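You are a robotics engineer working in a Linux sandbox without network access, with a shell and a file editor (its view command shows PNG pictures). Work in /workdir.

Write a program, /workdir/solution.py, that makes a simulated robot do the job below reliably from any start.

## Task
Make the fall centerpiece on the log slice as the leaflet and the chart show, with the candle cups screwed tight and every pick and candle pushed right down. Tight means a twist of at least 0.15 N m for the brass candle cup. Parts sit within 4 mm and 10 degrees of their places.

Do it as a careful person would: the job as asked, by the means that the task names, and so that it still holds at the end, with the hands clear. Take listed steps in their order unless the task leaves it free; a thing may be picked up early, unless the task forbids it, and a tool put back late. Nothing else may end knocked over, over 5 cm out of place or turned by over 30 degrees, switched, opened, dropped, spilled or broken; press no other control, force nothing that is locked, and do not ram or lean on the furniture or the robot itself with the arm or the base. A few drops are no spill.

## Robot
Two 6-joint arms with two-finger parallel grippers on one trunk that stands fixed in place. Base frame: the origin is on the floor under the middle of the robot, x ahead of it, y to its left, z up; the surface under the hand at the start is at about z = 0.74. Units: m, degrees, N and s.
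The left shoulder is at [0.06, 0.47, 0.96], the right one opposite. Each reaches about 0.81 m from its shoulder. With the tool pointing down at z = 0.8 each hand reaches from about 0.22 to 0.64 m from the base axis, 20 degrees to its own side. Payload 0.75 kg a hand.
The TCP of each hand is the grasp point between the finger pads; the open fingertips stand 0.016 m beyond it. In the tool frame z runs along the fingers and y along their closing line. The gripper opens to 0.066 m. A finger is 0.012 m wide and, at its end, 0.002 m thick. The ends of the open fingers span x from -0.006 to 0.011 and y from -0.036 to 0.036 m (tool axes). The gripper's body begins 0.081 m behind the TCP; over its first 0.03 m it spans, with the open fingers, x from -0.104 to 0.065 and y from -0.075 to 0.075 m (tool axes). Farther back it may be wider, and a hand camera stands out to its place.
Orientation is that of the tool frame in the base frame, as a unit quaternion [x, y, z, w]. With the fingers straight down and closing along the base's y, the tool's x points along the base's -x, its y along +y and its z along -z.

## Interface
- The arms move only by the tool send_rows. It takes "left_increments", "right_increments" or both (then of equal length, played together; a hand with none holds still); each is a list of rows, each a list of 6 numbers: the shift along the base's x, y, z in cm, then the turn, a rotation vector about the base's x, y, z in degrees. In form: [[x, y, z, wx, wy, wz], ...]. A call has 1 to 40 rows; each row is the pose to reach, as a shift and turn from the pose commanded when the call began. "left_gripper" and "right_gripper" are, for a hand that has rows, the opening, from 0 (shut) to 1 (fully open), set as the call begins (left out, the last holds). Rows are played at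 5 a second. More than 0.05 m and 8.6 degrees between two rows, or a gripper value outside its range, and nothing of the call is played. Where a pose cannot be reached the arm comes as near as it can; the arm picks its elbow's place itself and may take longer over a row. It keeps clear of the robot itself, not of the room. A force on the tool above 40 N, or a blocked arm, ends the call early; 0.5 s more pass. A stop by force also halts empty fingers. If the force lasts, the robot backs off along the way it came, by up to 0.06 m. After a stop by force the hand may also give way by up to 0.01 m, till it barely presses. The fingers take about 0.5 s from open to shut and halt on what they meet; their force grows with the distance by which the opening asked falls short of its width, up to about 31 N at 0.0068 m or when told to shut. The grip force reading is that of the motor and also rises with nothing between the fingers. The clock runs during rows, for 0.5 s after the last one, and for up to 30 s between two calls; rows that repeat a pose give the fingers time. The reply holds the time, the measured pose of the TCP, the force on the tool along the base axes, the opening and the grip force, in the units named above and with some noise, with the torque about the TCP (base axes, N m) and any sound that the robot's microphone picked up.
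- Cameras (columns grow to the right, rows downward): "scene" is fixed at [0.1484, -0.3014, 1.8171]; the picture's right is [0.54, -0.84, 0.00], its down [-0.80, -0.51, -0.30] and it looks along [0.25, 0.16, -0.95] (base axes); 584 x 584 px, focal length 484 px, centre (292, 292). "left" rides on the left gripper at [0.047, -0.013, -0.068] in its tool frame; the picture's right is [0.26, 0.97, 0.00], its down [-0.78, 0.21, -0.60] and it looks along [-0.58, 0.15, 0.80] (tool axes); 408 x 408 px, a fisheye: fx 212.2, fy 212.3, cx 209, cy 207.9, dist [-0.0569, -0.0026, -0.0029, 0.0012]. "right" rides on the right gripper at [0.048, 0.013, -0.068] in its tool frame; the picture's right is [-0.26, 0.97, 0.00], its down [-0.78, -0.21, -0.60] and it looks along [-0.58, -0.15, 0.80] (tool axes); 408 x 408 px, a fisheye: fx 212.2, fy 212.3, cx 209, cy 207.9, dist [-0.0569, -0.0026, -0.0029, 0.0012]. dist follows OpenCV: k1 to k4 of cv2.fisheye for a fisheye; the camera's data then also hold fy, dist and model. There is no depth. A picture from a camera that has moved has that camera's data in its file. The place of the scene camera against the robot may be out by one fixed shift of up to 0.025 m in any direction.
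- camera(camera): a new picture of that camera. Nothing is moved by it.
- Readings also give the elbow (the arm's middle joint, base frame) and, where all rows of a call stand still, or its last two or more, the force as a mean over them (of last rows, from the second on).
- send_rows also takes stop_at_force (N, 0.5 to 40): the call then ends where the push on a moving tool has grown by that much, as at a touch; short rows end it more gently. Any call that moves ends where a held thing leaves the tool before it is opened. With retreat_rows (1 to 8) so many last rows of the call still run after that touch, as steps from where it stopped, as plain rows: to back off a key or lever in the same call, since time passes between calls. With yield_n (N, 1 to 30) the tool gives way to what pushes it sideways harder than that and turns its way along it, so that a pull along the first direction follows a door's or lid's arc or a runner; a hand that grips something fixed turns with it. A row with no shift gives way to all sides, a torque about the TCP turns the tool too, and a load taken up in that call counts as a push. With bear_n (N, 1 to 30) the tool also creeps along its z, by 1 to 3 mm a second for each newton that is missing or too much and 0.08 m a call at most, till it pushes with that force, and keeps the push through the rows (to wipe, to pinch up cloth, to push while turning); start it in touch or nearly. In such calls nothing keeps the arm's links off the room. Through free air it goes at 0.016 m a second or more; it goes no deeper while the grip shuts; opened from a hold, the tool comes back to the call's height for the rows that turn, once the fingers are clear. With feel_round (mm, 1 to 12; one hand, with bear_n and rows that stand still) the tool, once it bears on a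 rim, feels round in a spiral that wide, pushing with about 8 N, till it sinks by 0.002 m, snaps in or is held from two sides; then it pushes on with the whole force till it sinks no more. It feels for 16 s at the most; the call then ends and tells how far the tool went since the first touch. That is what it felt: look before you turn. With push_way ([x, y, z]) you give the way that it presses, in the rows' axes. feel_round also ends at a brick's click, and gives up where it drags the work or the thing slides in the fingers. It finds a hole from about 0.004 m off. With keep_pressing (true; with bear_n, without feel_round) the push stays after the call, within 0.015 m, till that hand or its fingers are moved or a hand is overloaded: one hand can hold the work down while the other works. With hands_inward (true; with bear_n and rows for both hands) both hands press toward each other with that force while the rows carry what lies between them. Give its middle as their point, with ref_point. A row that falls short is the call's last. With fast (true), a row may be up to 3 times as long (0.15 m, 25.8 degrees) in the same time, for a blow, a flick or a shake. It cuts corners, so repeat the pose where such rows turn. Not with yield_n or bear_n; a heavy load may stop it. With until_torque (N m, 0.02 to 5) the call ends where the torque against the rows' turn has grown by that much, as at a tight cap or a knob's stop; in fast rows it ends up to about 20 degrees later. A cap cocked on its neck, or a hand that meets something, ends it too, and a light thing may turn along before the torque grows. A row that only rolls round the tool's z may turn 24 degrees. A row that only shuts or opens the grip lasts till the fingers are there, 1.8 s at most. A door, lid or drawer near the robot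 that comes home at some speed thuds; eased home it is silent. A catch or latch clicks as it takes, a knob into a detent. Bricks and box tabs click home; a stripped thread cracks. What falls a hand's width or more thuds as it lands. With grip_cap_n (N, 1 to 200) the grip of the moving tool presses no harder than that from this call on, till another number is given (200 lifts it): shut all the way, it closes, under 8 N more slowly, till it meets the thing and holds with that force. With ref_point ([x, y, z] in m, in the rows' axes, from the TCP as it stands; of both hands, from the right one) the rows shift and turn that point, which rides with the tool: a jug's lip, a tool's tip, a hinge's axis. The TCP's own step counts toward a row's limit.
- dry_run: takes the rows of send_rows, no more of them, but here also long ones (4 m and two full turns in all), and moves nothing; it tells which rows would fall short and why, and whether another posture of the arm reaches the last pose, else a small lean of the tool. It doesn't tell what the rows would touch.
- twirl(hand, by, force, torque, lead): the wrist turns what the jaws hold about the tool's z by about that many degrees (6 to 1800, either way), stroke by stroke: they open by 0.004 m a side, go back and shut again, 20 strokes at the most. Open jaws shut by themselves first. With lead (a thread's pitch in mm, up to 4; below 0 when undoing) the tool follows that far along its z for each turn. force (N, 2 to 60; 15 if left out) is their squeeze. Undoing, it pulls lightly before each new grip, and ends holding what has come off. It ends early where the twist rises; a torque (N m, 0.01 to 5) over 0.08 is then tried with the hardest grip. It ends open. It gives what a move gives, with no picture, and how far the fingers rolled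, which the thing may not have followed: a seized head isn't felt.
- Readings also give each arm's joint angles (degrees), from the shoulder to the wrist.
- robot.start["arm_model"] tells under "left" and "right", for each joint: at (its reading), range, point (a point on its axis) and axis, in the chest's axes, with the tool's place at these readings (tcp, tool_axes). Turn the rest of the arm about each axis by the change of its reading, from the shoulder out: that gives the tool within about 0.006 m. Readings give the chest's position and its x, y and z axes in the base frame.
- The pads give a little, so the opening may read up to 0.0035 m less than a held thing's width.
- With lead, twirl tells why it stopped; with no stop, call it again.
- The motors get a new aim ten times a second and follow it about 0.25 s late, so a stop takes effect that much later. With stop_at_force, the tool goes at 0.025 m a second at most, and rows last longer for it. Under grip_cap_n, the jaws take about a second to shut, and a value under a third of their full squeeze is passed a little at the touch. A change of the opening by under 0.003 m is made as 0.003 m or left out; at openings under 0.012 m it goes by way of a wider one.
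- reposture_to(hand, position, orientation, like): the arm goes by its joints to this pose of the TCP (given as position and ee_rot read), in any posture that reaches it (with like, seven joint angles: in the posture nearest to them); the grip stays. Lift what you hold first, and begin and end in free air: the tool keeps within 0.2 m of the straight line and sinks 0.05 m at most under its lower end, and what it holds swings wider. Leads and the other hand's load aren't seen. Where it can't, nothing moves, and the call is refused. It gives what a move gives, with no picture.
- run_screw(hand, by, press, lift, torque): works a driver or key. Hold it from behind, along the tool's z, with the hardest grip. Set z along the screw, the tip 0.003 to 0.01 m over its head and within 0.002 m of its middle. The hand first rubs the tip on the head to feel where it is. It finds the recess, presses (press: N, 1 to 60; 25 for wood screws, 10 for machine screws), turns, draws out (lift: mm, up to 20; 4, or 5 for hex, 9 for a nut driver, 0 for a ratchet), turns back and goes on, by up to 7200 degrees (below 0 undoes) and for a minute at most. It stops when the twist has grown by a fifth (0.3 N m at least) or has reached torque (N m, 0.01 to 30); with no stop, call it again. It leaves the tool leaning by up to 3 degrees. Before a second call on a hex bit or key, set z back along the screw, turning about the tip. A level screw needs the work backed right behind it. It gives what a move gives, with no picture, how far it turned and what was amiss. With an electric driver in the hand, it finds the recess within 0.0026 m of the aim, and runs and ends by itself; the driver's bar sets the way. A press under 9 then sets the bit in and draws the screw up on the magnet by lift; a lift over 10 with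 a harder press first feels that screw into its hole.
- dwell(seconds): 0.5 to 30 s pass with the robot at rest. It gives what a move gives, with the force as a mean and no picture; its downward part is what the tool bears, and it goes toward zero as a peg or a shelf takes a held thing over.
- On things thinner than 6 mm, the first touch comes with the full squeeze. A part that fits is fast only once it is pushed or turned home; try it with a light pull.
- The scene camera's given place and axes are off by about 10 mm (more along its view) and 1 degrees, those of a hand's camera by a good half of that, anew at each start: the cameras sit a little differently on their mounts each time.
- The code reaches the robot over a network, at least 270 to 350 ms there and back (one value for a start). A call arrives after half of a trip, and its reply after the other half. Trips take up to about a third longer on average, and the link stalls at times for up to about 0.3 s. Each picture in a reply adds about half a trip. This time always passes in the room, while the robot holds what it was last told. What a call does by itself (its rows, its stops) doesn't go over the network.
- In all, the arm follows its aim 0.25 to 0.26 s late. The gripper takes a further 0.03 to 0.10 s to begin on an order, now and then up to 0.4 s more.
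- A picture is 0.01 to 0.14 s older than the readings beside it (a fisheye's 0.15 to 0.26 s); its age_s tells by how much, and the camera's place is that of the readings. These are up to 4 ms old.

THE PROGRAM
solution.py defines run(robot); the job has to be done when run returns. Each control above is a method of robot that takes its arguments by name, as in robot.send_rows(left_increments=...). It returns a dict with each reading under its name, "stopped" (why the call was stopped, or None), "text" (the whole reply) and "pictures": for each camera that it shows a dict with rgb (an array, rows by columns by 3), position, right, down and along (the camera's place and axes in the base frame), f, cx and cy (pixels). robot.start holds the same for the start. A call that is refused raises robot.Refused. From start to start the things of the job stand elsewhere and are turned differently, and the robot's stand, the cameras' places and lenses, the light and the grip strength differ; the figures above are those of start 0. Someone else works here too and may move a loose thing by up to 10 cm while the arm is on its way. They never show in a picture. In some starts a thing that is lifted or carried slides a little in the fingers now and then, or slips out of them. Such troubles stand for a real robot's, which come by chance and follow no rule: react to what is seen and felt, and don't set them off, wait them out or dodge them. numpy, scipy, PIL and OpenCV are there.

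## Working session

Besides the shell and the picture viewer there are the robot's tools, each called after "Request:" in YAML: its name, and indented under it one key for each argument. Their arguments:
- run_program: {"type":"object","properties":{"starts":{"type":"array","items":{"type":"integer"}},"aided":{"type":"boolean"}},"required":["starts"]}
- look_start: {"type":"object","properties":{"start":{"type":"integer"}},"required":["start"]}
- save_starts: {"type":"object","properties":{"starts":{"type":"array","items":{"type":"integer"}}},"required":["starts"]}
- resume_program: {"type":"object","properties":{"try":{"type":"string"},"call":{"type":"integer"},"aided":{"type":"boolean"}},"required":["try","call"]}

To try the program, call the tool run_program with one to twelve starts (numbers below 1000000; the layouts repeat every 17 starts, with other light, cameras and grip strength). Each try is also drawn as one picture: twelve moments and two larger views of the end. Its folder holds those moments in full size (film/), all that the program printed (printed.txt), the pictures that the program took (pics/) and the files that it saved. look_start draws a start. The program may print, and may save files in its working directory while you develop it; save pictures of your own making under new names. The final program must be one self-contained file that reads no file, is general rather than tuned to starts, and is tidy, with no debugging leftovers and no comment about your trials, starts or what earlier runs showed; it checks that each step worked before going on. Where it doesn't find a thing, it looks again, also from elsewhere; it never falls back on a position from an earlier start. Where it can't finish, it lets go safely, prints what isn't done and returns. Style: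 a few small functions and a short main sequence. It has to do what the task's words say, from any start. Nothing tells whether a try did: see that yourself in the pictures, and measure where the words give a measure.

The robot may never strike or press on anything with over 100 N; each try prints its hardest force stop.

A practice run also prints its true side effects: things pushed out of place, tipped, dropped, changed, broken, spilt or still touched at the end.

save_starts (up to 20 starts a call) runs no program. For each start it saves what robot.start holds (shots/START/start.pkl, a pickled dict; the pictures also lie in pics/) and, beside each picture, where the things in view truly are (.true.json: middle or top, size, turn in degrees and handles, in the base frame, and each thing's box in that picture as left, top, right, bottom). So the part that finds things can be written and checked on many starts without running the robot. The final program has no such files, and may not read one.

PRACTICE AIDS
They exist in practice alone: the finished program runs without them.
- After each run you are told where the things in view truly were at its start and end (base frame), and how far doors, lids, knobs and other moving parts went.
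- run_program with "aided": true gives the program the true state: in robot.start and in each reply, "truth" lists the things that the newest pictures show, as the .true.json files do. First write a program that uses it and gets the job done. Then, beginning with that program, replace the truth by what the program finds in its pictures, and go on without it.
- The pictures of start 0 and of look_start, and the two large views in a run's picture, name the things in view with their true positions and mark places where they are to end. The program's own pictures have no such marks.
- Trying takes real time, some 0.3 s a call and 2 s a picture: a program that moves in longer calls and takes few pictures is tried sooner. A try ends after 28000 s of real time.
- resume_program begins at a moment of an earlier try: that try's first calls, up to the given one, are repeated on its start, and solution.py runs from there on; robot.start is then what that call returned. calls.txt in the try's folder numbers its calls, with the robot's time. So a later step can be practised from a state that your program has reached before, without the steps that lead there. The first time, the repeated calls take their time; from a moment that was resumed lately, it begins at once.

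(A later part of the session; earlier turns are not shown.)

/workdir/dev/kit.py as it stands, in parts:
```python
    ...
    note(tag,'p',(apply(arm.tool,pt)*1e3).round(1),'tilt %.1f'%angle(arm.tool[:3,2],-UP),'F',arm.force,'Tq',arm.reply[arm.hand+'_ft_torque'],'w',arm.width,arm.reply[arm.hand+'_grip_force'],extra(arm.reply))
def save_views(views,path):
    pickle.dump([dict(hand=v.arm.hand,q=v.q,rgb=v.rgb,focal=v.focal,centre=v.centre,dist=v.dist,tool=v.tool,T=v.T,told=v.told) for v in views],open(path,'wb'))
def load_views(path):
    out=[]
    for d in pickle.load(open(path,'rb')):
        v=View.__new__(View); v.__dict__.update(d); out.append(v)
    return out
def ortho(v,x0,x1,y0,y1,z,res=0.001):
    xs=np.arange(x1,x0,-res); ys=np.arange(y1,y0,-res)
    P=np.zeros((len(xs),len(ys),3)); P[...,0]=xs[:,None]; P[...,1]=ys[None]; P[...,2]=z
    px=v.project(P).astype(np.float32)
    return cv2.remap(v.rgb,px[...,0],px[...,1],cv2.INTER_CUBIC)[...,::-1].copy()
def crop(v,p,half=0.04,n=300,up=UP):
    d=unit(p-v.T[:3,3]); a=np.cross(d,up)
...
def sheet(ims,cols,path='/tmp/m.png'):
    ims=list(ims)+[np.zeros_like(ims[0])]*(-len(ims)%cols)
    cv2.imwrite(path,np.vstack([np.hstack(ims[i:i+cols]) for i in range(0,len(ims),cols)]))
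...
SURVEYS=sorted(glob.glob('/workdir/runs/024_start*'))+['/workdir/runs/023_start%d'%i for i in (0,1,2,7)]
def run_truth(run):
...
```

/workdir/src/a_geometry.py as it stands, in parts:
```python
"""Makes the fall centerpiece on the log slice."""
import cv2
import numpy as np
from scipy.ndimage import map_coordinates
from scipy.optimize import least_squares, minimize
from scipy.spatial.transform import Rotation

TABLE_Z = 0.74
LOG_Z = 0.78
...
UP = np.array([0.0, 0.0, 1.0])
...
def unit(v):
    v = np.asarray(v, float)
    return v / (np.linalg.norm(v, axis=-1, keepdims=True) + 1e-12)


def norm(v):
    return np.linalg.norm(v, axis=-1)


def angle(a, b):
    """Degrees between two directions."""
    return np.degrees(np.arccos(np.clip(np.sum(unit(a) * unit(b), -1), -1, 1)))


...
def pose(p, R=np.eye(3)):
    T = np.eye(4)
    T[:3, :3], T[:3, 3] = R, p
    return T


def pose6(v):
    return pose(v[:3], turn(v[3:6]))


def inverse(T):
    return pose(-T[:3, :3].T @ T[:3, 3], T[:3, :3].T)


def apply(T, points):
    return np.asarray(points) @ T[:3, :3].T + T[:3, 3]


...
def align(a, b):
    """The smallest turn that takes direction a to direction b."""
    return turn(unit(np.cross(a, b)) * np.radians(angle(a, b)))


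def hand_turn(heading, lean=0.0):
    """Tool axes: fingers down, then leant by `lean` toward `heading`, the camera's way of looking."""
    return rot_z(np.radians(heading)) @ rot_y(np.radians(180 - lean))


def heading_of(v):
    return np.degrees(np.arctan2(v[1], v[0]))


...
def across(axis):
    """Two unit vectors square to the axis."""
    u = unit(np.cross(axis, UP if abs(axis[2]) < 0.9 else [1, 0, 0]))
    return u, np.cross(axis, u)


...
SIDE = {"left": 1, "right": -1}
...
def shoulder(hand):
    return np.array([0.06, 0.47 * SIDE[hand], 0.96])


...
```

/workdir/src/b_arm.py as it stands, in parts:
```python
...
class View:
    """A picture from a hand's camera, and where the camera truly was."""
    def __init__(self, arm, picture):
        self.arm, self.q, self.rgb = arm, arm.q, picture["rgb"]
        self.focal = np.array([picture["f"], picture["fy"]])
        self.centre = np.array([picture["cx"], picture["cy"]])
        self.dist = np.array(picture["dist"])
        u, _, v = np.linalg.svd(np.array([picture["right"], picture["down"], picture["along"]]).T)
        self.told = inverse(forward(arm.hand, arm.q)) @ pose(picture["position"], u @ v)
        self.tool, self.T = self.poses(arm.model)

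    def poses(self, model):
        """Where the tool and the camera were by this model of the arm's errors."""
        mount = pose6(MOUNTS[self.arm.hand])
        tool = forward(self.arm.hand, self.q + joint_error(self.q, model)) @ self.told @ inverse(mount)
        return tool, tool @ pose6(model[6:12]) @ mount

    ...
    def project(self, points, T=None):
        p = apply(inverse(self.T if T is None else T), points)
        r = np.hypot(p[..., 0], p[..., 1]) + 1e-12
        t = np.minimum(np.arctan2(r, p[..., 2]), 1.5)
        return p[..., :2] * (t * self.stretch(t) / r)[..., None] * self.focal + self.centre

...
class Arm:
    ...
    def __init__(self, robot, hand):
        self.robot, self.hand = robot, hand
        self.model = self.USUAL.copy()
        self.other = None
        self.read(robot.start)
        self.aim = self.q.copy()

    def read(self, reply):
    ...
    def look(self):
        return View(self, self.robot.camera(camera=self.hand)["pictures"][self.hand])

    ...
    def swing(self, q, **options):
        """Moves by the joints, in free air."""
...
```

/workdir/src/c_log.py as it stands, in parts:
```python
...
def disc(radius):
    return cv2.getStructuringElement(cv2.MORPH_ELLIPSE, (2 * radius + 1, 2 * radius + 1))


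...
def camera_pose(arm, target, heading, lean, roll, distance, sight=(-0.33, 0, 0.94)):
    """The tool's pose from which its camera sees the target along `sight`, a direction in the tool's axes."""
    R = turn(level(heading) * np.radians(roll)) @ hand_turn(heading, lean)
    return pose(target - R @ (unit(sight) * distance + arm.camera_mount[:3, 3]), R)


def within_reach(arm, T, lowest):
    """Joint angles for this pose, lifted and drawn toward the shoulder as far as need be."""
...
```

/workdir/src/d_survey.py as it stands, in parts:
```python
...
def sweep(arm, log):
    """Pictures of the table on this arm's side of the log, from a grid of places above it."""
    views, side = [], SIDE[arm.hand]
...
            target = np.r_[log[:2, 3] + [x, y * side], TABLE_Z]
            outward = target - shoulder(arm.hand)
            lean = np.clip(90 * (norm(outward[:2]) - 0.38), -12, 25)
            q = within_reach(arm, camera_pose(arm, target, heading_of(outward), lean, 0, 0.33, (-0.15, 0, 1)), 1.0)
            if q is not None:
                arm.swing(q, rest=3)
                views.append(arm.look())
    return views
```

View /tmp/m.png

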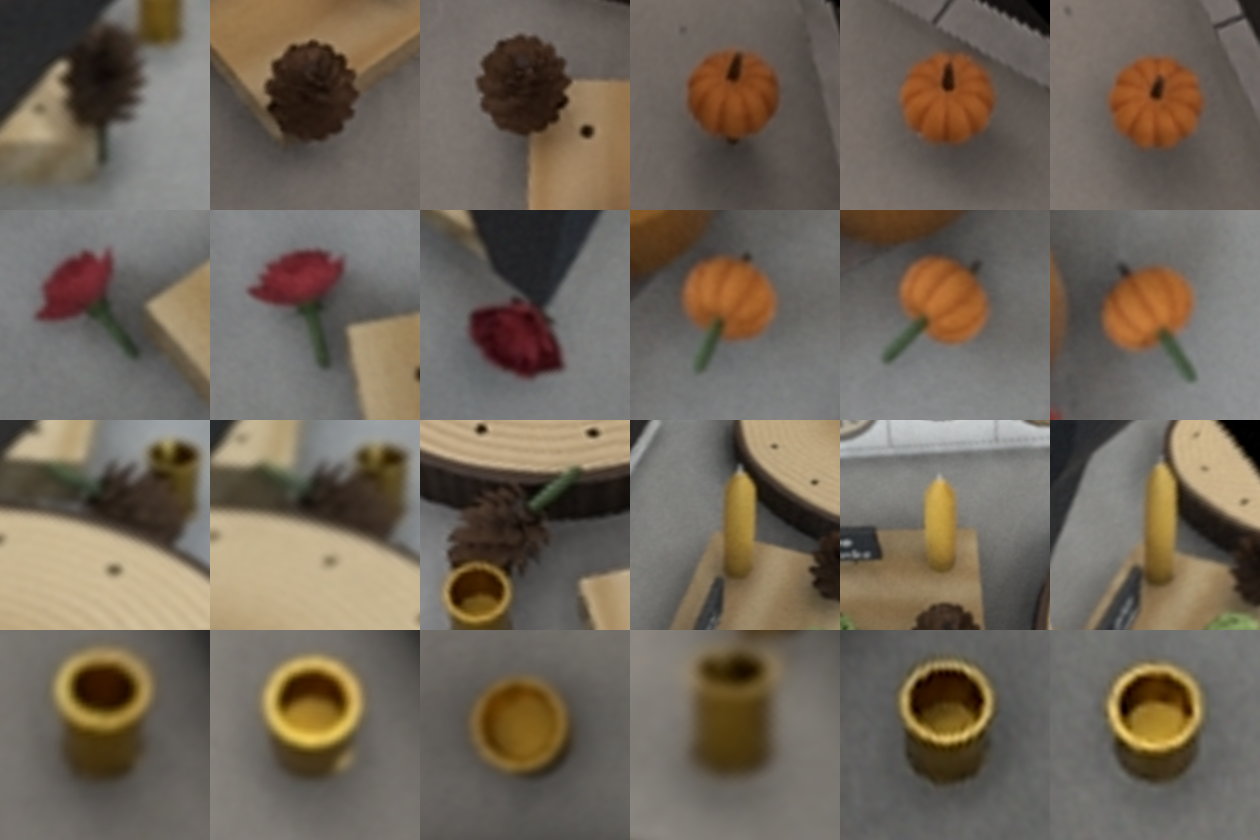

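```bash
cd /workdir; python3 - <<'E'
s=open('src/b_arm.py').read()
s=s.replace('''        self.arm, self.q, self.rgb = arm, arm.q, picture["rgb"]
''','''        self.arm, self.q, self.rgb = arm, arm.q, picture["rgb"]
        self.hands = [(arm.other.tool, arm.other.width)]
''').replace('''        self.tool, self.T = self.poses(arm.model)
''','''        self.tool, self.T = self.poses(arm.model)
        self.hands.append((self.tool, arm.width))
''').replace('''        self.other = None
''','''        self.other = None
        self.white = np.full(3, 120.0)
''')
open('src/b_arm.py','w').write(s)
s=open('src/a_geometry.py').read()
s=s.replace("from scipy.ndimage import map_coordinates\nfrom scipy.optimize import least_squares, minimize","from scipy import ndimage\nfrom scipy.optimize import least_squares")
open('src/a_geometry.py','w').write(s)
s=open('dev/kit.py').read()
a=s.index('def save_views'); b=s.index('def ortho')
s=s[:a]+'''def save_views(views,path):
    pickle.dump([dict(hand=v.arm.hand,white=v.arm.white,hands=v.hands,q=v.q,rgb=v.rgb,focal=v.focal,centre=v.centre,dist=v.dist,tool=v.tool,T=v.T,told=v.told) for v in views],open(path,'wb'))
def load_views(path):
    import types
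    out=[]; arms={}
    for d in pickle.load(open(path,'rb')):
        v=View.__new__(View); v.__dict__.update(d); out.append(v)
        v.arm=arms.setdefault(d['hand'],types.SimpleNamespace(hand=d['hand'],white=d.get('white')))
        if 'hands' not in d: v.hands=[(v.tool,0.066)]
    for a in arms.values():
        if a.white is None: a.white=table_grey([v for v in out if v.arm is a])
    return out
'''+s[b:]
open('dev/kit.py','w').write(s)
E
git init -q 2>/dev/null; mv src/d_survey.py src/f_survey.py
cat > src/d_parts.py <<'E'
# ------------------------------------------------------------------- parts
# A part's frame lies where it is gripped; its z points to the end that goes into the hole.

def solid(*rings):
    """Points on a solid of revolution, from (z, radius) in mm."""
    a = np.radians(np.arange(0, 360, 22.5))
    return np.vstack([np.c_[r * np.cos(a), r * np.sin(a), z + 0 * a] for z, r in rings]) / 1000


def block(x, y, z):
    """The corners of a box, from its spans in mm."""
    return np.stack(np.meshgrid(x, y, z), -1).reshape(-1, 3) / 1000


class Kind:
    """A sort of part: its head's colour and shape, how far its tip lies, its foot's colour and shape."""

    def __init__(self, name, count, colour, head, tip, squeeze, foot=None, foot_colour="green"):
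        self.name, self.count, self.colour, self.head, self.squeeze = name, count, colour, head, squeeze
        self.tip = np.array([0, 0, tip / 1000])
        self.radius = norm(head[:, :2]).max()
        self.is_pick = foot is None
        self.foot = solid((tip - 22, 2), (tip, 2)) if foot is None else foot
        self.foot_colour = foot_colour


ROSE_HEAD = solid((-13, 12), (-4, 23), (4, 22), (11, 8))
PUMPKIN = Kind("pumpkin", 4, "orange", solid((-15, 11), (-9, 19), (0, 21), (9, 19), (15, 11)), 36, 25)
RED_ROSE = Kind("red rose", 2, "red", ROSE_HEAD, 36, 14)
WHITE_ROSE = Kind("white rose", 2, "white", ROSE_HEAD, 36, 14)
HYDRANGEA = Kind("hydrangea", 2, "green", solid((-20, 7), (-12, 18), (0, 22), (12, 18), (19, 7)), 40, 14)
CONE = Kind("pine cone", 2, "brown", solid((-27, 5), (-12, 17), (5, 21), (18, 11)), 42, 25)
SIGN = Kind("sign", 1, "slate", block((-29, 29), (-3, 3), (-17, 17)), 41, 30,
            block((-7, 7), (-1.2, 1.2), (17, 41)), "wood")
CUP = Kind("candle cup", 3, "gold", solid((-17, 14.5), (17, 13.5)), 17, 30, solid((0, 13.5), (17, 13.5)), "gold")
CANDLE = Kind("candle", 3, "gold", solid((-27, 2), (-15, 9.5), (50, 9.5)), 79, 25, solid((20, 9.7), (79, 9.7)), "gold")
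KINDS = (PUMPKIN, RED_ROSE, WHITE_ROSE, HYDRANGEA, CONE, SIGN, CUP, CANDLE)


class Part:
    def __init__(self, kind, T, likeness):
        self.kind, self.T, self.likeness = kind, T, likeness
        self.seat = None

    @property
    def centre(self):
        return self.T[:3, 3]

    @property
    def axis(self):
        return self.T[:3, 2]

    @property
    def tilt(self):
        return angle(self.axis, -UP)


def pointed(T, axis):
    """The pose, turned so that its z lies along the axis."""
    return pose(T[:3, 3], align(T[:3, 2], axis + 1e-6) @ T[:3, :3])


def directions(count):
    """Unit vectors spread evenly over the sphere."""
    z, a = np.linspace(-1, 1, count), 2.39996 * np.arange(count)
    return np.c_[np.sqrt(1 - z * z) * np.cos(a), np.sqrt(1 - z * z) * np.sin(a), z]
E
cat > src/e_vision.py <<'E'
# ------------------------------------------------------------------ seeing

ANY = (-9, 9)
COLOURS = {  # share of red, share of green, brightness against the table's, roughness
    "orange": ((0.48, 1), (0.283, 0.343), (0.35, 9), ANY),
    "red": ((0.40, 1), (0, 0.277), ANY, ANY),
    "green": ((0, 0.385), (0.362, 1), ANY, ANY),
    "brown": ((0.385, 0.495), (0.287, 0.347), (-9, 0.48), ANY),
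    "gold": ((0.42, 1), (0.354, 1), ANY, ANY),
    "wood": ((0.365, 0.46), (0.32, 0.37), (0.5, 9), ANY),
    "slate": ((0, 0.36), (0, 0.357), (-9, 0.52), ANY),
    "white": ((0, 0.355), (0, 0.357), (0.55, 9), (0.016, 9)),
}
COLOUR_BLUR = np.float32([0.02, 0.015, 0.13, 0.016])
FINGER = ((14, 10, 4), (0, 12, 12), (-20, 20, 22), (-40, 28, 30), (-75, 30, 32))  # z, half width, thickness in mm


def blur(image, sigma):
    return cv2.GaussianBlur(image, (0, 0), sigma)


def table_grey(views):
    """What the table's grey looks like in these pictures."""
    c = np.vstack([view.rgb[clear_pixels(view) > 0][::23] for view in views]) + 1.0
    return np.median(c[(c.max(1) < 1.35 * c.min(1)) & (c.mean(1) > 70)], 0)


def clear_pixels(view):
    """1 where neither the lens's edge nor a finger of either hand is in the way."""
    size = len(view.rgb)
    clear = cv2.circle(np.zeros((size, size), np.uint8), (size // 2, size // 2), int(0.49 * size), 1, -1)
    clear[int(0.87 * size):] = 0
    for tool, width in view.hands:
        for side in (-1, 1):
            inner = 500 * width - 1.5
            cuts = [block(np.linspace(-x, x, 5), side * (inner + np.linspace(0, t, 3)), z) for z, x, t in FINGER]
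            for a, b in zip(cuts, cuts[1:]):
                points = apply(tool, np.vstack([a, b]))
                if angle(points.mean(0) - view.T[:3, 3], view.T[:3, 2]) < 75:
                    cv2.fillConvexPoly(clear, cv2.convexHull(view.project(points).astype(np.int32)), 0)
    return clear.astype(np.float32)


def tones(view):
    """For each pixel: the four measures of COLOURS, and whether it is clear."""
    c = (blur(view.rgb.astype(np.float32), 0.7) + 2) / np.float32(view.arm.white)
    total = c.sum(2)
    red, green, light = c[..., 0] / total, c[..., 1] / total, np.log(total)
    grey = cv2.erode(np.float32((red < 0.355) & (green < 0.357) & (total > 1.4)), disc(2))
    smooth = blur(light * grey, 2) / (blur(grey, 2) + 1e-3)
    rough = blur(np.abs(light - smooth) * grey, 2.5) / (blur(grey, 2.5) + 0.1)
    return np.dstack([red, green, total / 3, rough]), clear_pixels(view)


def share(values, colour):
    """How far these tones are of the colour, from 0 to 1."""
    low, high = np.float32(COLOURS[colour]).T
    return np.clip(np.minimum(values - low, high - values) / COLOUR_BLUR + 0.5, 0, 1).prod(-1)


def sample(image, view, points):
    pixels = view.project(points).astype(np.float32)
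    return cv2.remap(image, pixels.reshape(len(pixels), -1, 2), None, cv2.INTER_LINEAR).reshape(
        pixels.shape[:-1] + image.shape[2:])


class Patch:
    """What a view shows round a point, on a plane square to the line of sight; all in the frame `frame`."""

    def __init__(self, view, seen, point, half, frame=np.eye(4), count=44):
        self.eye = apply(inverse(frame), view.T[:3, 3])
        self.distance = norm(point - self.eye)
        self.axes = np.array([*across(unit(point - self.eye)), unit(point - self.eye)])
        self.half, self.step = half, 2 * half / (count - 1)
        self.grid = np.stack(np.meshgrid(*[np.linspace(-half, half, count)] * 2), -1).reshape(-1, 2)
        points = apply(frame, point + self.grid @ self.axes[:2])
        self.tones, self.clear = (sample(image, view, points) for image in seen)

    def flat(self, points):
        p = (points - self.eye) @ self.axes.T
        return p[..., :2] * self.distance / p[..., 2:]

    def outside(self, points):
        """How far each sample lies outside the outline of a convex solid."""
        flat = self.flat(points)
        hull = flat[cv2.convexHull(np.float32(flat), returnPoints=False)[:, 0]]
        normals = unit((np.roll(hull, -1, 0) - hull)[:, ::-1] * [1, -1])
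        return (self.grid @ normals.T - np.sum(hull * normals, 1)).max(1)

    def at(self, values, points):
        """Samples' values where these points show."""
        count = int(np.sqrt(len(values)))
        where = (self.flat(points) + self.half) / self.step
        return ndimage.map_coordinates(values.reshape(count, count), np.moveaxis(where[..., ::-1], -1, 0), order=1)


def fit_solid(patches, colour, shape, T, turns=(0, 0, 0), hidden=None, soft=(0.004, 0.0012)):
    """Moves a solid till its outlines match the colour in all patches. `turns`: the degrees by which its pose may be
    out about its own axes; `hidden`: a solid whose outline doesn't count. Gives the pose and the likeness, 0 to 1."""
    colours = [share(patch.tones, colour) for patch in patches]
    scale = np.r_[[0.01] * 3, np.radians(turns)]
    free = np.eye(6)[scale > 0] * scale

    def drawn(T, edge):
        return [np.clip(0.5 - patch.outside(apply(T, shape)) / (2 * edge), 0, 1) for patch in patches]

    for edge in soft:
        weights = [patch.clear * (patch.outside(apply(T, shape)) < 0.004 + 2 * edge) for patch in patches]
        if hidden is not None:
            weights = [w * (patch.outside(apply(T, hidden)) > 0.002) for w, patch in zip(weights, patches)]
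        weight, seen = np.concatenate(weights), np.concatenate(colours)
        x = least_squares(lambda x: np.r_[weight * (np.concatenate(drawn(T @ pose6(x @ free), edge)) - seen), x],
                          np.zeros(len(free)), diff_step=1e-3, max_nfev=8, xtol=1e-2, ftol=1e-3).x
        T = T @ pose6(x @ free)
    model = np.concatenate(drawn(T, 0.001))
    return T, (weight * np.minimum(model, seen)).sum() / ((weight * np.maximum(model, seen)).sum() + 1)


def stem_direction(patches, kind, centre, ways):
    """Of these directions, the one along which a pick's stem shows best, and how well, from 0 to 1."""
    points = centre + ways[:, None] * (kind.tip[2] - np.array([0.012, 0.008, 0.004]))[:, None]
    found, tried = 0, 1
    for patch in patches:
        free = patch.clear * (norm(patch.grid - patch.flat(centre)) > (kind.radius + 0.002 if kind is HYDRANGEA else 0))
        free *= 1 - share(patch.tones, kind.colour) * (kind is not HYDRANGEA and kind is not WHITE_ROSE)
        found = found + patch.at(share(patch.tones, "green") * free, points).sum(1)
        tried = tried + patch.at(free, points).sum(1)
    score = found / (tried + 0.5 * len(patches))
    return unit(np.maximum(score - 0.7 * score.max(), 0) @ ways + 1e-9 * ways[0]), score.max()


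def good_views(views, point, count):
    """The views that show a point best: near, and from different sides."""
    def worth(view):
        pixel = view.project(point)
        shown = norm(pixel - view.centre) < 185 and view.seen[1][int(pixel[1]), int(pixel[0])]
        return shown * (1.5 - 0.01 * max(0, angle(point - view.T[:3, 3], -UP) - 40)) / norm(point - view.T[:3, 3])
    return [view for view in sorted(views, key=worth, reverse=True)[:count] if worth(view) > 0]


def locate(kind, views, point):
    """Fits a part of this kind near the point, however it stands or lies. None if fewer than two views show it."""
    views = good_views(views, point, 6)
    if len(views) < 2:
        return None
    patches = [Patch(view, view.seen, point, 0.085 if kind is CANDLE else 0.052) for view in views]
    upright = pose(point, hand_turn(90))
    if kind.is_pick:
        T, _ = fit_solid(patches, kind.colour, kind.head, upright, soft=(0.006,))
        patches = [Patch(view, view.seen, T[:3, 3], 0.046, count=56) for view in views]
        way, shown = stem_direction(patches, kind, T[:3, 3], directions(1500))
        T = pointed(T, way) if shown > 0.25 else T
        part = Part(kind, *fit_solid(patches, kind.colour, kind.head, T, soft=(0.002,)))
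        part.shown = shown
        return part
    hidden = solid((50, 12), (79, 12)) if kind is CANDLE else None
    best = fit_solid(patches, kind.colour, kind.head, upright, (5, 5, 40 * (kind is SIGN)), hidden)
    return Part(kind, *best)
E
cat > src/f_survey.py <<'E'
# ------------------------------------------------------------------ survey

def sweep(arm, log):
    """Pictures of the table on this arm's side of the log, from a grid of places above it."""
    views, side = [], SIDE[arm.hand]
    for row, y in enumerate((0.10, 0.23, 0.36, 0.49)):
        for x in (-0.18, -0.07, 0.04, 0.15)[::(-1) ** row]:
            target = np.r_[log[:2, 3] + [x, y * side], TABLE_Z]
            outward = target - shoulder(arm.hand)
            lean = np.clip(90 * (norm(outward[:2]) - 0.38), -12, 25)
            q = within_reach(arm, camera_pose(arm, target, heading_of(outward), lean, 0, 0.33, (-0.15, 0, 1)), 1.0)
            if q is not None:
                arm.swing(q, rest=3)
                views.append(arm.look())
    arm.white = table_grey(views)
    return views


def pile_up(views, images, corner, shape, step):
    """Sums each view's image over a lattice of points; the images' last layer is their weight."""
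    axes = [c + s * np.arange(n, dtype=np.float32) for c, n, s in zip(corner, shape, step)]
    total = 0
    for view, image in zip(views, images):
        i, j = (np.flatnonzero(np.abs(axes[k] - view.T[k, 3]) < 0.33) for k in (0, 1))
        total = total + np.zeros(tuple(shape) + image.shape[2:], np.float32) if np.isscalar(total) else total
        if len(i) and len(j):
            points = np.stack(np.meshgrid(axes[0][i], axes[1][j], axes[2], indexing="ij"), -1)
            total[i[0]:i[-1] + 1, j[0]:j[-1] + 1] += sample(image, view, points)
    return total


def spot_parts(views, log, kinds):
    """All parts of these kinds that the views show on the table, the likeliest first."""
    corner, shape, step = np.r_[log[:2, 3] - [0.3, 0.66], 0.752], (104, 264, 8), np.array([0.005, 0.005, 0.012])
    colours = sorted({kind.colour for kind in kinds})
    images = (np.dstack([share(view.seen[0], c) for c in colours] + [view.seen[1]]) * view.seen[1][..., None]
              for view in views)
    total = pile_up(views, images, corner, shape, step)
    parts = []
    for kind in kinds:
        part_of = total[..., colours.index(kind.colour)] / (total[..., -1] + 0.7)
        size = 1.0 if kind in (CANDLE, SIGN, CUP) else 1.8
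        blob = ndimage.gaussian_filter(part_of, (size, size, 0.5)) - ndimage.gaussian_filter(part_of, (5, 5, 0.5))
        peaks = np.argwhere((blob == ndimage.maximum_filter(blob, (9, 9, 15))) & (blob > 0.12))
        peaks = sorted(peaks, key=lambda p: -blob[tuple(p)])[:kind.count + 5]
        for p in peaks:
            part = locate(kind, views, corner + step * p)
            if part:
                part.blob = blob[tuple(p)]
                parts.append(part)
    return sorted(parts, key=lambda part: -part.likeness)
E
cat > /tmp/t5.py <<'E'
import sys; sys.path.insert(0,'/workdir/dev')
from kit import *
KEY={'pumpkin':'pumpkin','red rose':'red rose','white rose':'white rose','hydrangea':'hydr','pine cone':'cone','sign':'sign','candle cup':'cup','candle':'taper'}
for run in [SURVEYS[int(a)] for a in sys.argv[1:]]:
    vs=load_views(run+'/views.pkl'); log=pickle.load(open(run+'/state.pkl','rb'))[2]; th=run_truth(run); t=time.time()
    for v in vs: v.seen=tones(v)
    parts=spot_parts(vs,log,KINDS); print(run,'%.1fs'%(time.time()-t))
    for k in KINDS:
        o=[]
        for p in parts:
            if p.kind is k:
                m=[t for t in th if KEY[k.name] in t['name'] and norm((t['centre']-p.centre)[:2])<0.025]
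                d=(p.centre-log[:3,3])*1e3
                o.append('%s%.2f/%.2f'%('*' if m else '',p.likeness,p.blob)+('(%d,%d,%d)'%tuple((p.centre-m[0]['centre'])*1e3)+(' t%d/%d s%.2f'%(p.tilt,m[0]['tilt'],getattr(p,'shown',0)) if p.tilt>8 or m[0]['tilt']>8 else '') if m else '@%d,%d,%d'%tuple(d)))
        print('  ',k.name,' '.join(o))
E
python3 /tmp/t5.py 0 2
```

```text
/workdir/runs/024_start10 6.0s
   pumpkin *0.95/0.58(2,-5,15) *0.93/0.57(-5,-6,12) *0.93/0.57(3,-7,14) *0.92/0.58(-6,-3,11) 0.72/0.45@-104,-674,-28 0.62/0.46@186,561,-16 0.56/0.38@65,563,-14 0.45/0.31@126,577,16 0.37/0.26@77,660,-38
   red rose *0.89/0.56(-21,-2,9) t81/67 s0.42 *0.84/0.57(5,-3,22) 0.65/0.41@57,572,53 0.60/0.46@1,555,-7 0.55/0.45@-77,542,-7
   white rose *0.86/0.56(-7,-6,22) *0.76/0.52(1,-9,26) 0.63/0.47@206,436,0 0.60/0.43@194,-635,38 0.59/0.37@232,55,-20 0.56/0.35@222,661,21 0.52/0.37@-40,-538,-22
   hydrangea *0.92/0.55(0,-5,22) *0.92/0.55(-6,-5,21) 0.15/0.22@-19,-144,-55
   pine cone *0.88/0.55(1,-6,17) *0.71/0.50(-12,-4,1) t126/124 s0.82 0.38/0.33@192,583,-69 0.19/0.22@75,570,-89 0.18/0.20@35,-129,-51
   sign 0.66/0.50@-304,72,44 *0.63/0.52(4,-7,23) t18/2 s0.00 *0.62/0.54(3,-8,24) t17/2 s0.00 0.31/0.55@205,557,8 0.16/0.44@-38,133,-43
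   candle cup 0.75/0.71@-82,-193,-19 0.74/0.72@-145,245,-19 0.73/0.70@-157,-216,-20 0.59/0.63@143,363,28 0.59/0.62@132,-297,43 0.58/0.62@141,220,27 0.34/0.21@262,-343,11 0.15/0.14@238,-320,33
   candle 0.94/0.63@139,363,53 *0.91/0.62(-6,-6,29) *0.86/0.62(0,-7,24) 0.68/0.72@-145,245,-11 0.60/0.70@-156,-217,-8 0.58/0.71@-81,-193,-10 0.06/0.21@220,-344,21 0.02/0.14@214,-310,19
/workdir/runs/024_start15 6.1s
   pumpkin *0.95/0.58(-3,1,15) *0.94/0.57(0,2,12) *0.91/0.53(0,2,12) 0.87/0.49@230,-281,43 0.87/0.31@252,-102,38 *0.82/0.53(1,4,7) t103/97 s0.73 0.73/0.39@-143,-684,-26 0.54/0.32@-3,547,-7 0.44/0.39@123,557,-25
   red rose *0.85/0.56(3,16,9) t66/64 s0.67 *0.78/0.52(-4,13,10) t97/67 s0.73 0.64/0.39@-1,560,54 0.57/0.45@-66,539,-2 0.54/0.43@-142,526,-6
   white rose *0.85/0.55(-1,1,21) *0.77/0.53(-2,-2,28) 0.59/0.39@193,-655,5 0.57/0.39@224,67,-22 0.56/0.37@195,-240,-34 0.56/0.38@213,-61,-22 0.52/0.38@-79,-547,-12
   hydrangea *0.91/0.56(-4,2,23) *0.91/0.56(0,2,20) 0.44/0.47@235,-344,23 0.08/0.12@-98,393,-79
   pine cone *0.88/0.54(0,1,17) *0.84/0.53(-2,1,21) 0.40/0.30@113,580,-59 0.24/0.24@-2,-129,-77 0.17/0.12@76,109,-73 0.14/0.13@-5,564,-88
   sign 0.70/0.47@-264,30,14 0.67/0.41@-252,169,65 *0.59/0.46(-2,1,24) t15/2 s0.00 *0.58/0.48(-2,1,23) t14/2 s0.00 0.27/0.63@135,546,8 0.16/0.40@-32,134,-49
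   candle cup 0.73/0.71@-174,209,-14 0.68/0.70@-207,-154,-16 0.68/0.73@-129,-355,-18 0.65/0.66@81,353,36 0.63/0.66@87,-306,35 0.60/0.64@81,209,44 0.40/0.61@214,-343,-18 0.13/0.13@-196,-200,27
   candle 0.92/0.66@79,353,59 *0.92/0.66(0,3,28) *0.88/0.64(-5,2,34) 0.62/0.71@-174,210,-4 0.59/0.73@-128,-354,-25 0.54/0.70@-207,-157,-22 0.45/0.61@199,-341,-8 0.31/0.13@-195,-202,37
```

```bash
cd /workdir; python3 - <<'E'
s=open('src/d_parts.py').read()
s=s.replace('''CUP = Kind("candle cup", 3, "gold", solid((-17, 14.5), (17, 13.5)), 17, 30, solid((0, 13.5), (17, 13.5)), "gold")''',
'''CUP = Kind("candle cup", 3, "gold", solid((-14, 14.5), (20, 13.5)), 20, 30, solid((8, 13.5), (20, 13.5)), "gold")''')
s=s.replace('''def pointed(T''','''def distance_to(shape, T, points):
    """How far points lie outside a solid, taken as a drum (or a slab) with rounded edges."""
    p = np.abs(apply(inverse(T), points) - [0, 0, (shape[:, 2].max() + shape[:, 2].min()) / 2])
    (length, radius), height = shape[:, :2].max(0), np.ptp(shape[:, 2]) / 2
    edge = 0.7 * min(radius, height) * (len(shape) > 32)
    a = np.hypot(np.maximum(p[..., 0] - length + radius, 0), p[..., 1]) - radius + edge
    b = p[..., 2] - height + edge
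    return np.hypot(np.maximum(a, 0), np.maximum(b, 0)) + np.minimum(np.maximum(a, b), 0) - edge


def pointed(T''')
s=s.replace('''        self.foot_colour = foot_colour
''','''        self.foot_colour = foot_colour
        self.body = np.vstack([self.head, self.foot])
''')
open('src/d_parts.py','w').write(s)

s=open('src/e_vision.py').read()
a=s.index('def fit_solid'); b=s.index('def stem_direction')
s=s[:a]+'''def fit_solids(patches, pieces, T, turns=(0, 0, 0), edges=(0.004, 0.0012), shift=0.01):
    """Moves a part till its outlines match the patches. Pieces are (colour, solid, solid whose outline doesn't
    count); `turns` and `shift` tell how far its pose may be out. Gives the pose and the likeness, from 0 to 1."""
    seen = np.concatenate([share(patch.tones, colour) for colour, _, _ in pieces for patch in patches])
    scale = np.r_[np.ones(3) * shift, np.radians(turns)]
    free = np.eye(6)[scale > 0] * scale

    def outside(T, which=1):
        return np.concatenate([patch.clear + 1 if piece[which] is None else patch.outside(apply(T, piece[which]))
                               for piece in pieces for patch in patches])

    def drawn(T, edge):
        return np.clip(0.5 - outside(T) / (2 * edge), 0, 1)

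    clear = np.concatenate([patch.clear for patch in patches] * len(pieces))
    for edge in edges:
        weight = clear * (outside(T) < 0.004 + 2 * edge) * (outside(T, 2) > 0.002)
        used = weight > 0.5
        x = least_squares(lambda x: np.r_[(drawn(T @ pose6(x @ free), edge) - seen)[used], x],
                          np.zeros(len(free)), diff_step=1e-3, max_nfev=8, xtol=1e-2, ftol=1e-3).x
        T = T @ pose6(x @ free)
    model, seen = drawn(T, 0.001)[used], seen[used]
    return T, np.minimum(model, seen).sum() / (np.maximum(model, seen).sum() + 1)


'''+s[b:]
a=s.index('def locate')
s=s[:a]+'''def locate_pick(kind, views, point):
    head = [(kind.colour, kind.head, None)]
    patches = [Patch(view, point, 0.05, count=36) for view in views]
    T, likeness = fit_solids(patches, head, pose(point, hand_turn(90)), edges=(0.006, 0.002))
    if likeness < 0.4:
        return Part(kind, T, likeness)
    patches = [Patch(view, T[:3, 3], 0.048, count=56) for view in views]
    way, shown = stem_direction(patches, kind, T[:3, 3], directions(1500))
    if shown < 0.25:
        return Part(kind, T, likeness - 0.3 * (T[2, 3] < TABLE_Z + 0.028))
    both = head + [("green", kind.foot, kind.head)]
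    T, _ = fit_solids(patches, both, pointed(T, way), (30, 30, 0), (0.003, 0.0015))
    return Part(kind, T, fit_solids(patches, head, T, edges=(0.002,))[1])


def locate(kind, views, point):
    """Fits a part of this kind near the point, however it stands or lies. None if fewer than two views show it."""
    views = good_views(views, point, 6)
    if len(views) < 2:
        return None
    if kind.is_pick:
        return locate_pick(kind, views, point)
    patches = [Patch(view, point, 0.085 if kind is CANDLE else 0.05) for view in views]
    head = [(kind.colour, kind.head, solid((50, 12), (79, 12)) if kind is CANDLE else None)]
    return Part(kind, *fit_solids(patches, head, pose(point, hand_turn(90)), (0, 0, 40 * (kind is SIGN))))
'''
s=s.replace("def __init__(self, view, seen, point, half","def __init__(self, view, point, half").replace("for image in seen)","for image in tones(view))")
s=s.replace("view.seen[1][int","tones(view)[1][int")
s=s.replace("def tones(view):","@lru_cache(maxsize=34)\ndef tones(view):")
open('src/e_vision.py','w').write(s)
s=open('src/a_geometry.py').read()
s=s.replace("import cv2\n","from functools import lru_cache\n\nimport cv2\n",1).replace("from scipy.spatial.transform","from scipy.spatial.distance import cdist\nfrom scipy.spatial.transform")
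open('src/a_geometry.py','w').write(s)

s=open('src/f_survey.py').read()
a=s.index('def pile_up')
s=s[:a]+'''def pile_up(views, layers, corner, shape, step):
    """Sums, at a lattice of points, the images that `layers` makes of each view."""
    axes = [c + s * np.arange(n) for c, n, s in zip(corner, shape, step)]
    total = np.zeros(shape + layers(views[0]).shape[2:], np.float32)
    for view in views:
        i, j = (np.flatnonzero(np.abs(axes[k] - view.T[k, 3]) < 0.33) for k in (0, 1))
        if len(i) and len(j):
            points = np.stack(np.meshgrid(axes[0][i], axes[1][j], axes[2], indexing="ij"), -1)
            total[i[0]:i[-1] + 1, j[0]:j[-1] + 1] += sample(layers(view), view, points)
    return total


def spot_parts(views, log, kind):
    """The parts of a kind that these views show, the likeliest first."""
    def layers(view):
        values, clear = tones(view)
        return np.dstack([share(values, kind.colour) * clear, clear])

    corner, step = np.r_[0.14, log[1, 3] - 0.68, 0.752], np.array([0.005, 0.005, 0.012])
    total = pile_up(views, layers, corner, (int((log[0, 3] + 0.1) / 0.005), 272, 10), step)
    coloured, size = total[..., 0] / (total[..., 1] + 0.7), 1.8 if kind.is_pick else 1.0
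    blob = ndimage.gaussian_filter(coloured, (size, size, 0.5)) - ndimage.gaussian_filter(coloured, (5, 5, 0.5))
    peaks = np.argwhere((blob == ndimage.maximum_filter(blob, (7, 7, 19))) & (blob > 0.2))
    peaks = sorted(peaks, key=lambda p: -blob[tuple(p)])[:kind.count + 5]
    found = [part for part in (locate(kind, views, corner + step * p) for p in peaks) if part]
    for part in found:
        x, _, z = part.centre
        on_the_chart = x > log[0, 3] + 0.165 + 0.58 * (z - TABLE_Z)
        too_high = z > LOG_Z + 0.015 + kind.tip[2] * np.cos(np.radians(min(part.tilt, 50)))
        part.likeness -= 0.3 * (on_the_chart or too_high or x < 0.17 or z < TABLE_Z)
    parts = []
    for part in sorted(found, key=lambda part: -part.likeness):
        if part.likeness > kind.least_likeness and all(norm(part.centre - p.centre) > 0.025 for p in parts):
            parts.append(part)
    return parts


def relief(views, log):
    """Heights of whatever stands on the table, from where the views' patterns agree: (corner, step, heights)."""
    def layers(view):
        light = np.log(view.rgb.mean(2, dtype=np.float32) + 10)
        clear = cv2.erode(tones(view)[1], disc(4))
        pattern = np.tanh((blur(light, 1.8) - blur(light, 4.5)) / 0.03) * clear
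        return np.dstack([pattern, pattern ** 2, clear])

    corner, step = np.r_[0.14, log[1, 3] - 0.75, TABLE_Z], 0.005
    total, squares, count = np.moveaxis(pile_up(views, layers, corner, (120, 300, 22), [step] * 3), -1, 0)
    pairs = np.maximum(count - 1, 0)
    agreement = (ndimage.gaussian_filter(total ** 2 - squares, 1.3)
                 / (ndimage.gaussian_filter((squares + 0.15 * count) * pairs, 1.3) + 3))
    heights = ndimage.median_filter(agreement.argmax(2) * (agreement.max(2) > 0.3), 3)
    return corner, step, TABLE_Z + step * heights
'''
open('src/f_survey.py','w').write(s)
s=open('src/d_parts.py').read()
s=s.replace('''        self.body =''','''        self.least_likeness = 0.45 if colour == "slate" else 0.64
        self.body =''')
open('src/d_parts.py','w').write(s)
E
cat > /tmp/t5.py <<'E'
import sys; sys.path.insert(0,'/workdir/dev')
from kit import *
KEY={'pumpkin':'pumpkin','red rose':'red rose','white rose':'white rose','hydrangea':'hydr','pine cone':'cone','sign':'sign','candle cup':'cup','candle':'taper'}
ims=[]
for run in [SURVEYS[int(a)] for a in sys.argv[1:]]:
    vs=load_views(run+'/views.pkl'); log=pickle.load(open(run+'/state.pkl','rb'))[2]; th=run_truth(run); t=time.time()
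    off=np.r_[log[:2,3]-[t for t in th if 'log' in t['name']][0]['centre'][:2],0]
    line=[]; allp=[]
    for k in KINDS:
        o=[]
        for n,p in enumerate(spot_parts(vs,log,k)):
            m=[t for t in th if KEY[k.name] in t['name'] and norm((t['centre']-p.centre)[:2])<0.025]
            d=(p.centre-log[:3,3])*1e3
            if n<k.count: allp.append((k.name,p.T,p.likeness))
            o.append(('!' if n>=k.count else '')+'%d'%(100*p.likeness)+((' t%d/%d'%(p.tilt,m[0]['tilt']) if p.tilt>6 or m[0]['tilt']>6 else '') if m else '' if k in(CUP,CANDLE) and n<3 else '@%d,%d,%d'%tuple(d)))
        line.append(k.name[:4]+' '+','.join(o)+(' MISSING' if len(o)<k.count else ''))
    r=relief(vs,log); pickle.dump((allp,r),open(run+'/parts.pkl','wb'))
    print(run[-7:],'%.0fs'%(time.time()-t),(off*1e3).round(),' | '.join(line))
    ims.append(cv2.resize(cv2.applyColorMap(((r[2]-0.74)/0.11*255).astype(np.uint8),cv2.COLORMAP_TURBO)[::-1,::-1],None,fx=2,fy=2,interpolation=cv2.INTER_NEAREST))
sheet(ims[:6],2)
E
python3 /tmp/t5.py 0 1 2 3 4 5 6 7 8 9
```

```text
start10 8s [-1. -5.  0.] pump 94,93,92,92 | red  89 t79/67,83 | whit 85,76 | hydr 91,91 | pine 87,71 t117/124 | sign 59@-302,79,49,!51 | cand 74,72,70 | cand 90,90,88
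start13 7s [-4.  5.  0.] pump 93,93,91,87 | red  83 t66/67,82 t76/64 | whit 86,78 | hydr 91,90 | pine 87,87 | sign 57@-257,-390,33,!52 | cand 70,64,64 | cand 92,91,90,!66@-85,203,-11
start15 7s [0. 3. 0.] pump 94,94,90,88 t82/97 | red  89 t77/64,81 t82/67 | whit 84,76 | hydr 91,90 | pine 89,83 | sign 68@-262,16,24,!60@-257,-34,44 | cand 71,68,67 | cand 92,90,86
_start4 7s [-2. -2.  0.] pump 93,92 t72/62,89,88 | red  89 t78/64,82 t72/64 | whit 84,78 | hydr 91,90 | pine 90,86 | sign 61 | cand 74,72 MISSING | cand 95,92,87,!67@-65,220,-27
_start8 7s [-1.  3.  0.] pump 94,93,86,83 t115/125 | red  85 t82/67,78 t77/66 | whit 84,80 | hydr 90,90 | pine 88,84 | sign 52 | cand 77,74,73,!66@115,389,26 | cand 93,91,91
_start9 7s [-2.  2.  0.] pump 93,93,90,89 | red  88 t82/67,79 t64/67 | whit 83,74,!64@200,-643,26 | hydr 92,90 | pine 90,87 | sign 59@-311,19,43,!57 | cand 80,73,65,!64@132,363,23 | cand 94,90,89
_start0 6s [-0.  2.  0.] pump 95,94,92,88 | red  87,87 t77/64 | whit 82,76 | hydr 91,91 | pine 86,84 | sign 62@-185,-165,52,!52@-194,-92,3,!47 | cand 76,70 MISSING | cand 89,87,86
_start1 7s [-2. -4.  0.] pump 94,93,92,90 | red  85 t77/67,85 t86/64 | whit 86,75 | hydr 90,90 | pine 87,66 t97/95 | sign 64 | cand 78,74,65,!64@142,360,21 | cand 89,88,87
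_start2 7s [-2.  1.  0.] pump 95,94,91,90 t77/62 | red  87 t76/64,81 t74/64 | whit 85,77 | hydr 91,90 | pine 87,85 | sign 57,!51@-166,-204,1,!49@-155,42,10,!49@-157,81,52 | cand 74,70,70 | cand 92,91,88
_start7 6s [-2.  5.  0.] pump 94,94,94,87 t91/125 | red  88 t43/30,87 | whit 87,77 | hydr 91,91 | pine 90,89 | sign 60 | cand 75,75,68 | cand 93,90,89
```

View /tmp/m.png

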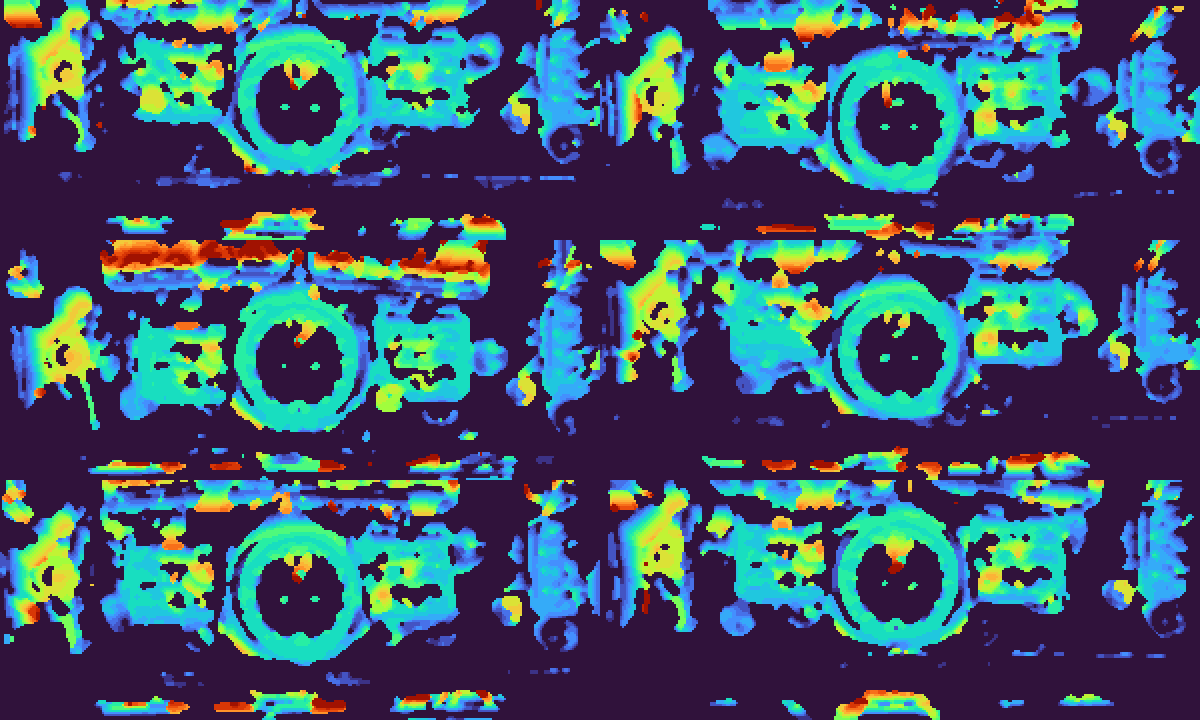

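```bash
cd /workdir; python3 - <<'E'
s=open('src/e_vision.py').read()
s=s.replace('''    seen = np.concatenate([share(patch.tones, colour) for colour, _, _ in pieces for patch in patches])
''','''    seen = np.concatenate([patch.coloured(colour) for colour, _, _ in pieces for patch in patches])
''')
s=s.replace('''    model, seen = drawn(T, 0.001)[used], seen[used]
    return T, np.minimum(model, seen).sum() / (np.maximum(model, seen).sum() + 1)
''','''    inner, outer = used & (outside(T) < -0.0005), used & (outside(T) > 0.0015)
    return T, seen[inner].sum() / (inner.sum() + 5) - seen[outer].sum() / (outer.sum() + 5)
''')
s=s.replace('''    def flat(self, points):''','''    def coloured(self, colour):
        """Each sample's share of a colour; the sign's letters and a cup's hollow are filled in."""
        values = share(self.tones, colour)
        if colour in ("slate", "gold"):
            square = values.reshape(self.count, self.count)
            values = cv2.morphologyEx(square, cv2.MORPH_CLOSE, disc(round(0.008 / self.step))).ravel()
        return values

    def flat(self, points):''')
s=s.replace("self.half, self.step = half, 2 * half / (count - 1)","self.half, self.count, self.step = half, count, 2 * half / (count - 1)")
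s=s.replace('''        count = int(np.sqrt(len(values)))
''','').replace("values.reshape(count, count)","values.reshape(self.count, -1)").replace("values.reshape(self.count, self.count)","values.reshape(self.count, -1)")
open('src/e_vision.py','w').write(s)
s=open('src/d_parts.py').read()
s=s.replace('''0.45 if colour == "slate" else 0.64''','0.5')
open('src/d_parts.py','w').write(s)
E
python3 /tmp/t5.py 0 1 2 3 4 5 6 7 8 9
```

```text
start10 8s [-1. -5.  0.] pump 97,97,96,96 | red  94 t79/67,87 | whit 89,76 | hydr 97,97 | pine 92,70 t117/124 | sign 74 | cand 83,81,80,!54@143,363,29 | cand 96,92,90,!81@-147,246,-5,!68@-156,-217,-5,!68@-82,-193,-6
start13 7s [-4.  5.  0.] pump 98,97,95,91,!61@253,-82,41,!60@247,-261,40 | red  87 t66/67,86 t76/64 | whit 90,79 | hydr 97,96 | pine 91,90 | sign 70 | cand 82,79,76,!58@133,380,26,!57@136,234,23 | cand 94,92,90,!83@-85,203,-9,!61@-117,-288,-7,!58@-82,-213,-10
start15 7s [0. 3. 0.] pump 98,98,93,92 t82/97,!63@252,-102,38,!61@229,-281,43 | red  95 t77/64,86 t82/67 | whit 86,75 | hydr 97,97 | pine 92,86 | sign 69@-262,16,25,!63 | cand 82,80,76 | cand 94,92,90,!79@-173,210,-2,!62@-129,-358,-11
_start4 7s [-2. -2.  0.] pump 98,97 t72/62,93,92 | red  94 t78/64,87 t72/64 | whit 87,78 | hydr 97,97 | pine 94,91 | sign 81 | cand 80,77,75,!59@168,370,22,!58@168,225,20 | cand 96,96,94,!75@-66,220,-7,!65@-114,-199,-7,!64@-114,-241,-4
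_start8 7s [-1.  3.  0.] pump 98,97,90,87 t115/125,!54@274,-208,48,!52@-103,-653,-30 | red  91 t82/67,83 t77/66 | whit 88,79 | hydr 97,97 | pine 93,87 | sign 69 | cand 84,82,80,!64@115,389,26,!58@116,245,26 | cand 96,94,92,!75@-108,252,-5,!73@-99,-355,-4,!67@-98,-206,-8
_start9 7s [-2.  2.  0.] pump 98,97,94,93,!62@271,-317,42,!58@300,-139,41,!55@-99,-679,-31 | red  94 t82/67,84 t64/67 | whit 86,73 | hydr 97,97 | pine 94,92 | sign 81 | cand 86,80,80,!60@132,363,23,!57@132,218,22,!50@131,-295,32 | cand 93,93,91,!76@-139,-204,-7,!69@-163,-327,-4,!68@-85,236,-7
_start0 6s [-0.  2.  0.] pump 98,98,95,92,!60@260,-306,42,!56@257,-128,45 | red  92 t77/64,91 | whit 83,76 | hydr 97,97 | pine 88,88 | sign 61,!57@-185,-165,53 | cand 85,80,73 | cand 92,91,90,!77@-141,252,-1,!53@-125,-206,-11
_start1 8s [-2. -4.  0.] pump 97,97,96,94,!64@248,-343,38,!61@286,-165,36 | red  91 t86/64,91 t77/67,!50@0,552,-11 | whit 89,73 | hydr 97,97 | pine 93,69 t97/95 | sign 87 | cand 85,81,80,!59@142,360,21,!51@133,-301,34 | cand 94,93,90,!76@-109,-218,-4,!69@-147,228,-10,!68@-113,-302,-8
_start2 7s [-2.  1.  0.] pump 98,98,95,94 t77/62,!58@255,-349,37 | red  93 t76/64,85 t74/64,!50@-16,542,-5 | whit 87,75 | hydr 97,96 | pine 91,89 | sign 75 | cand 87,83,80,!58@132,210,24 | cand 95,93,91,!67@-82,209,-4,!66@-134,-339,-7
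_start7 7s [-2.  5.  0.] pump 98,98,97,92 t91/125,!50@-87,-676,-20 | red  93 t43/30,90,!52@-5,548,-11 | whit 90,76 | hydr 97,97 | pine 95,93 | sign 80 | cand 84,83,78 | cand 95,94,92,!66@-122,-291,-3,!62@-97,247,-9,!59@-144,-208,-8
```

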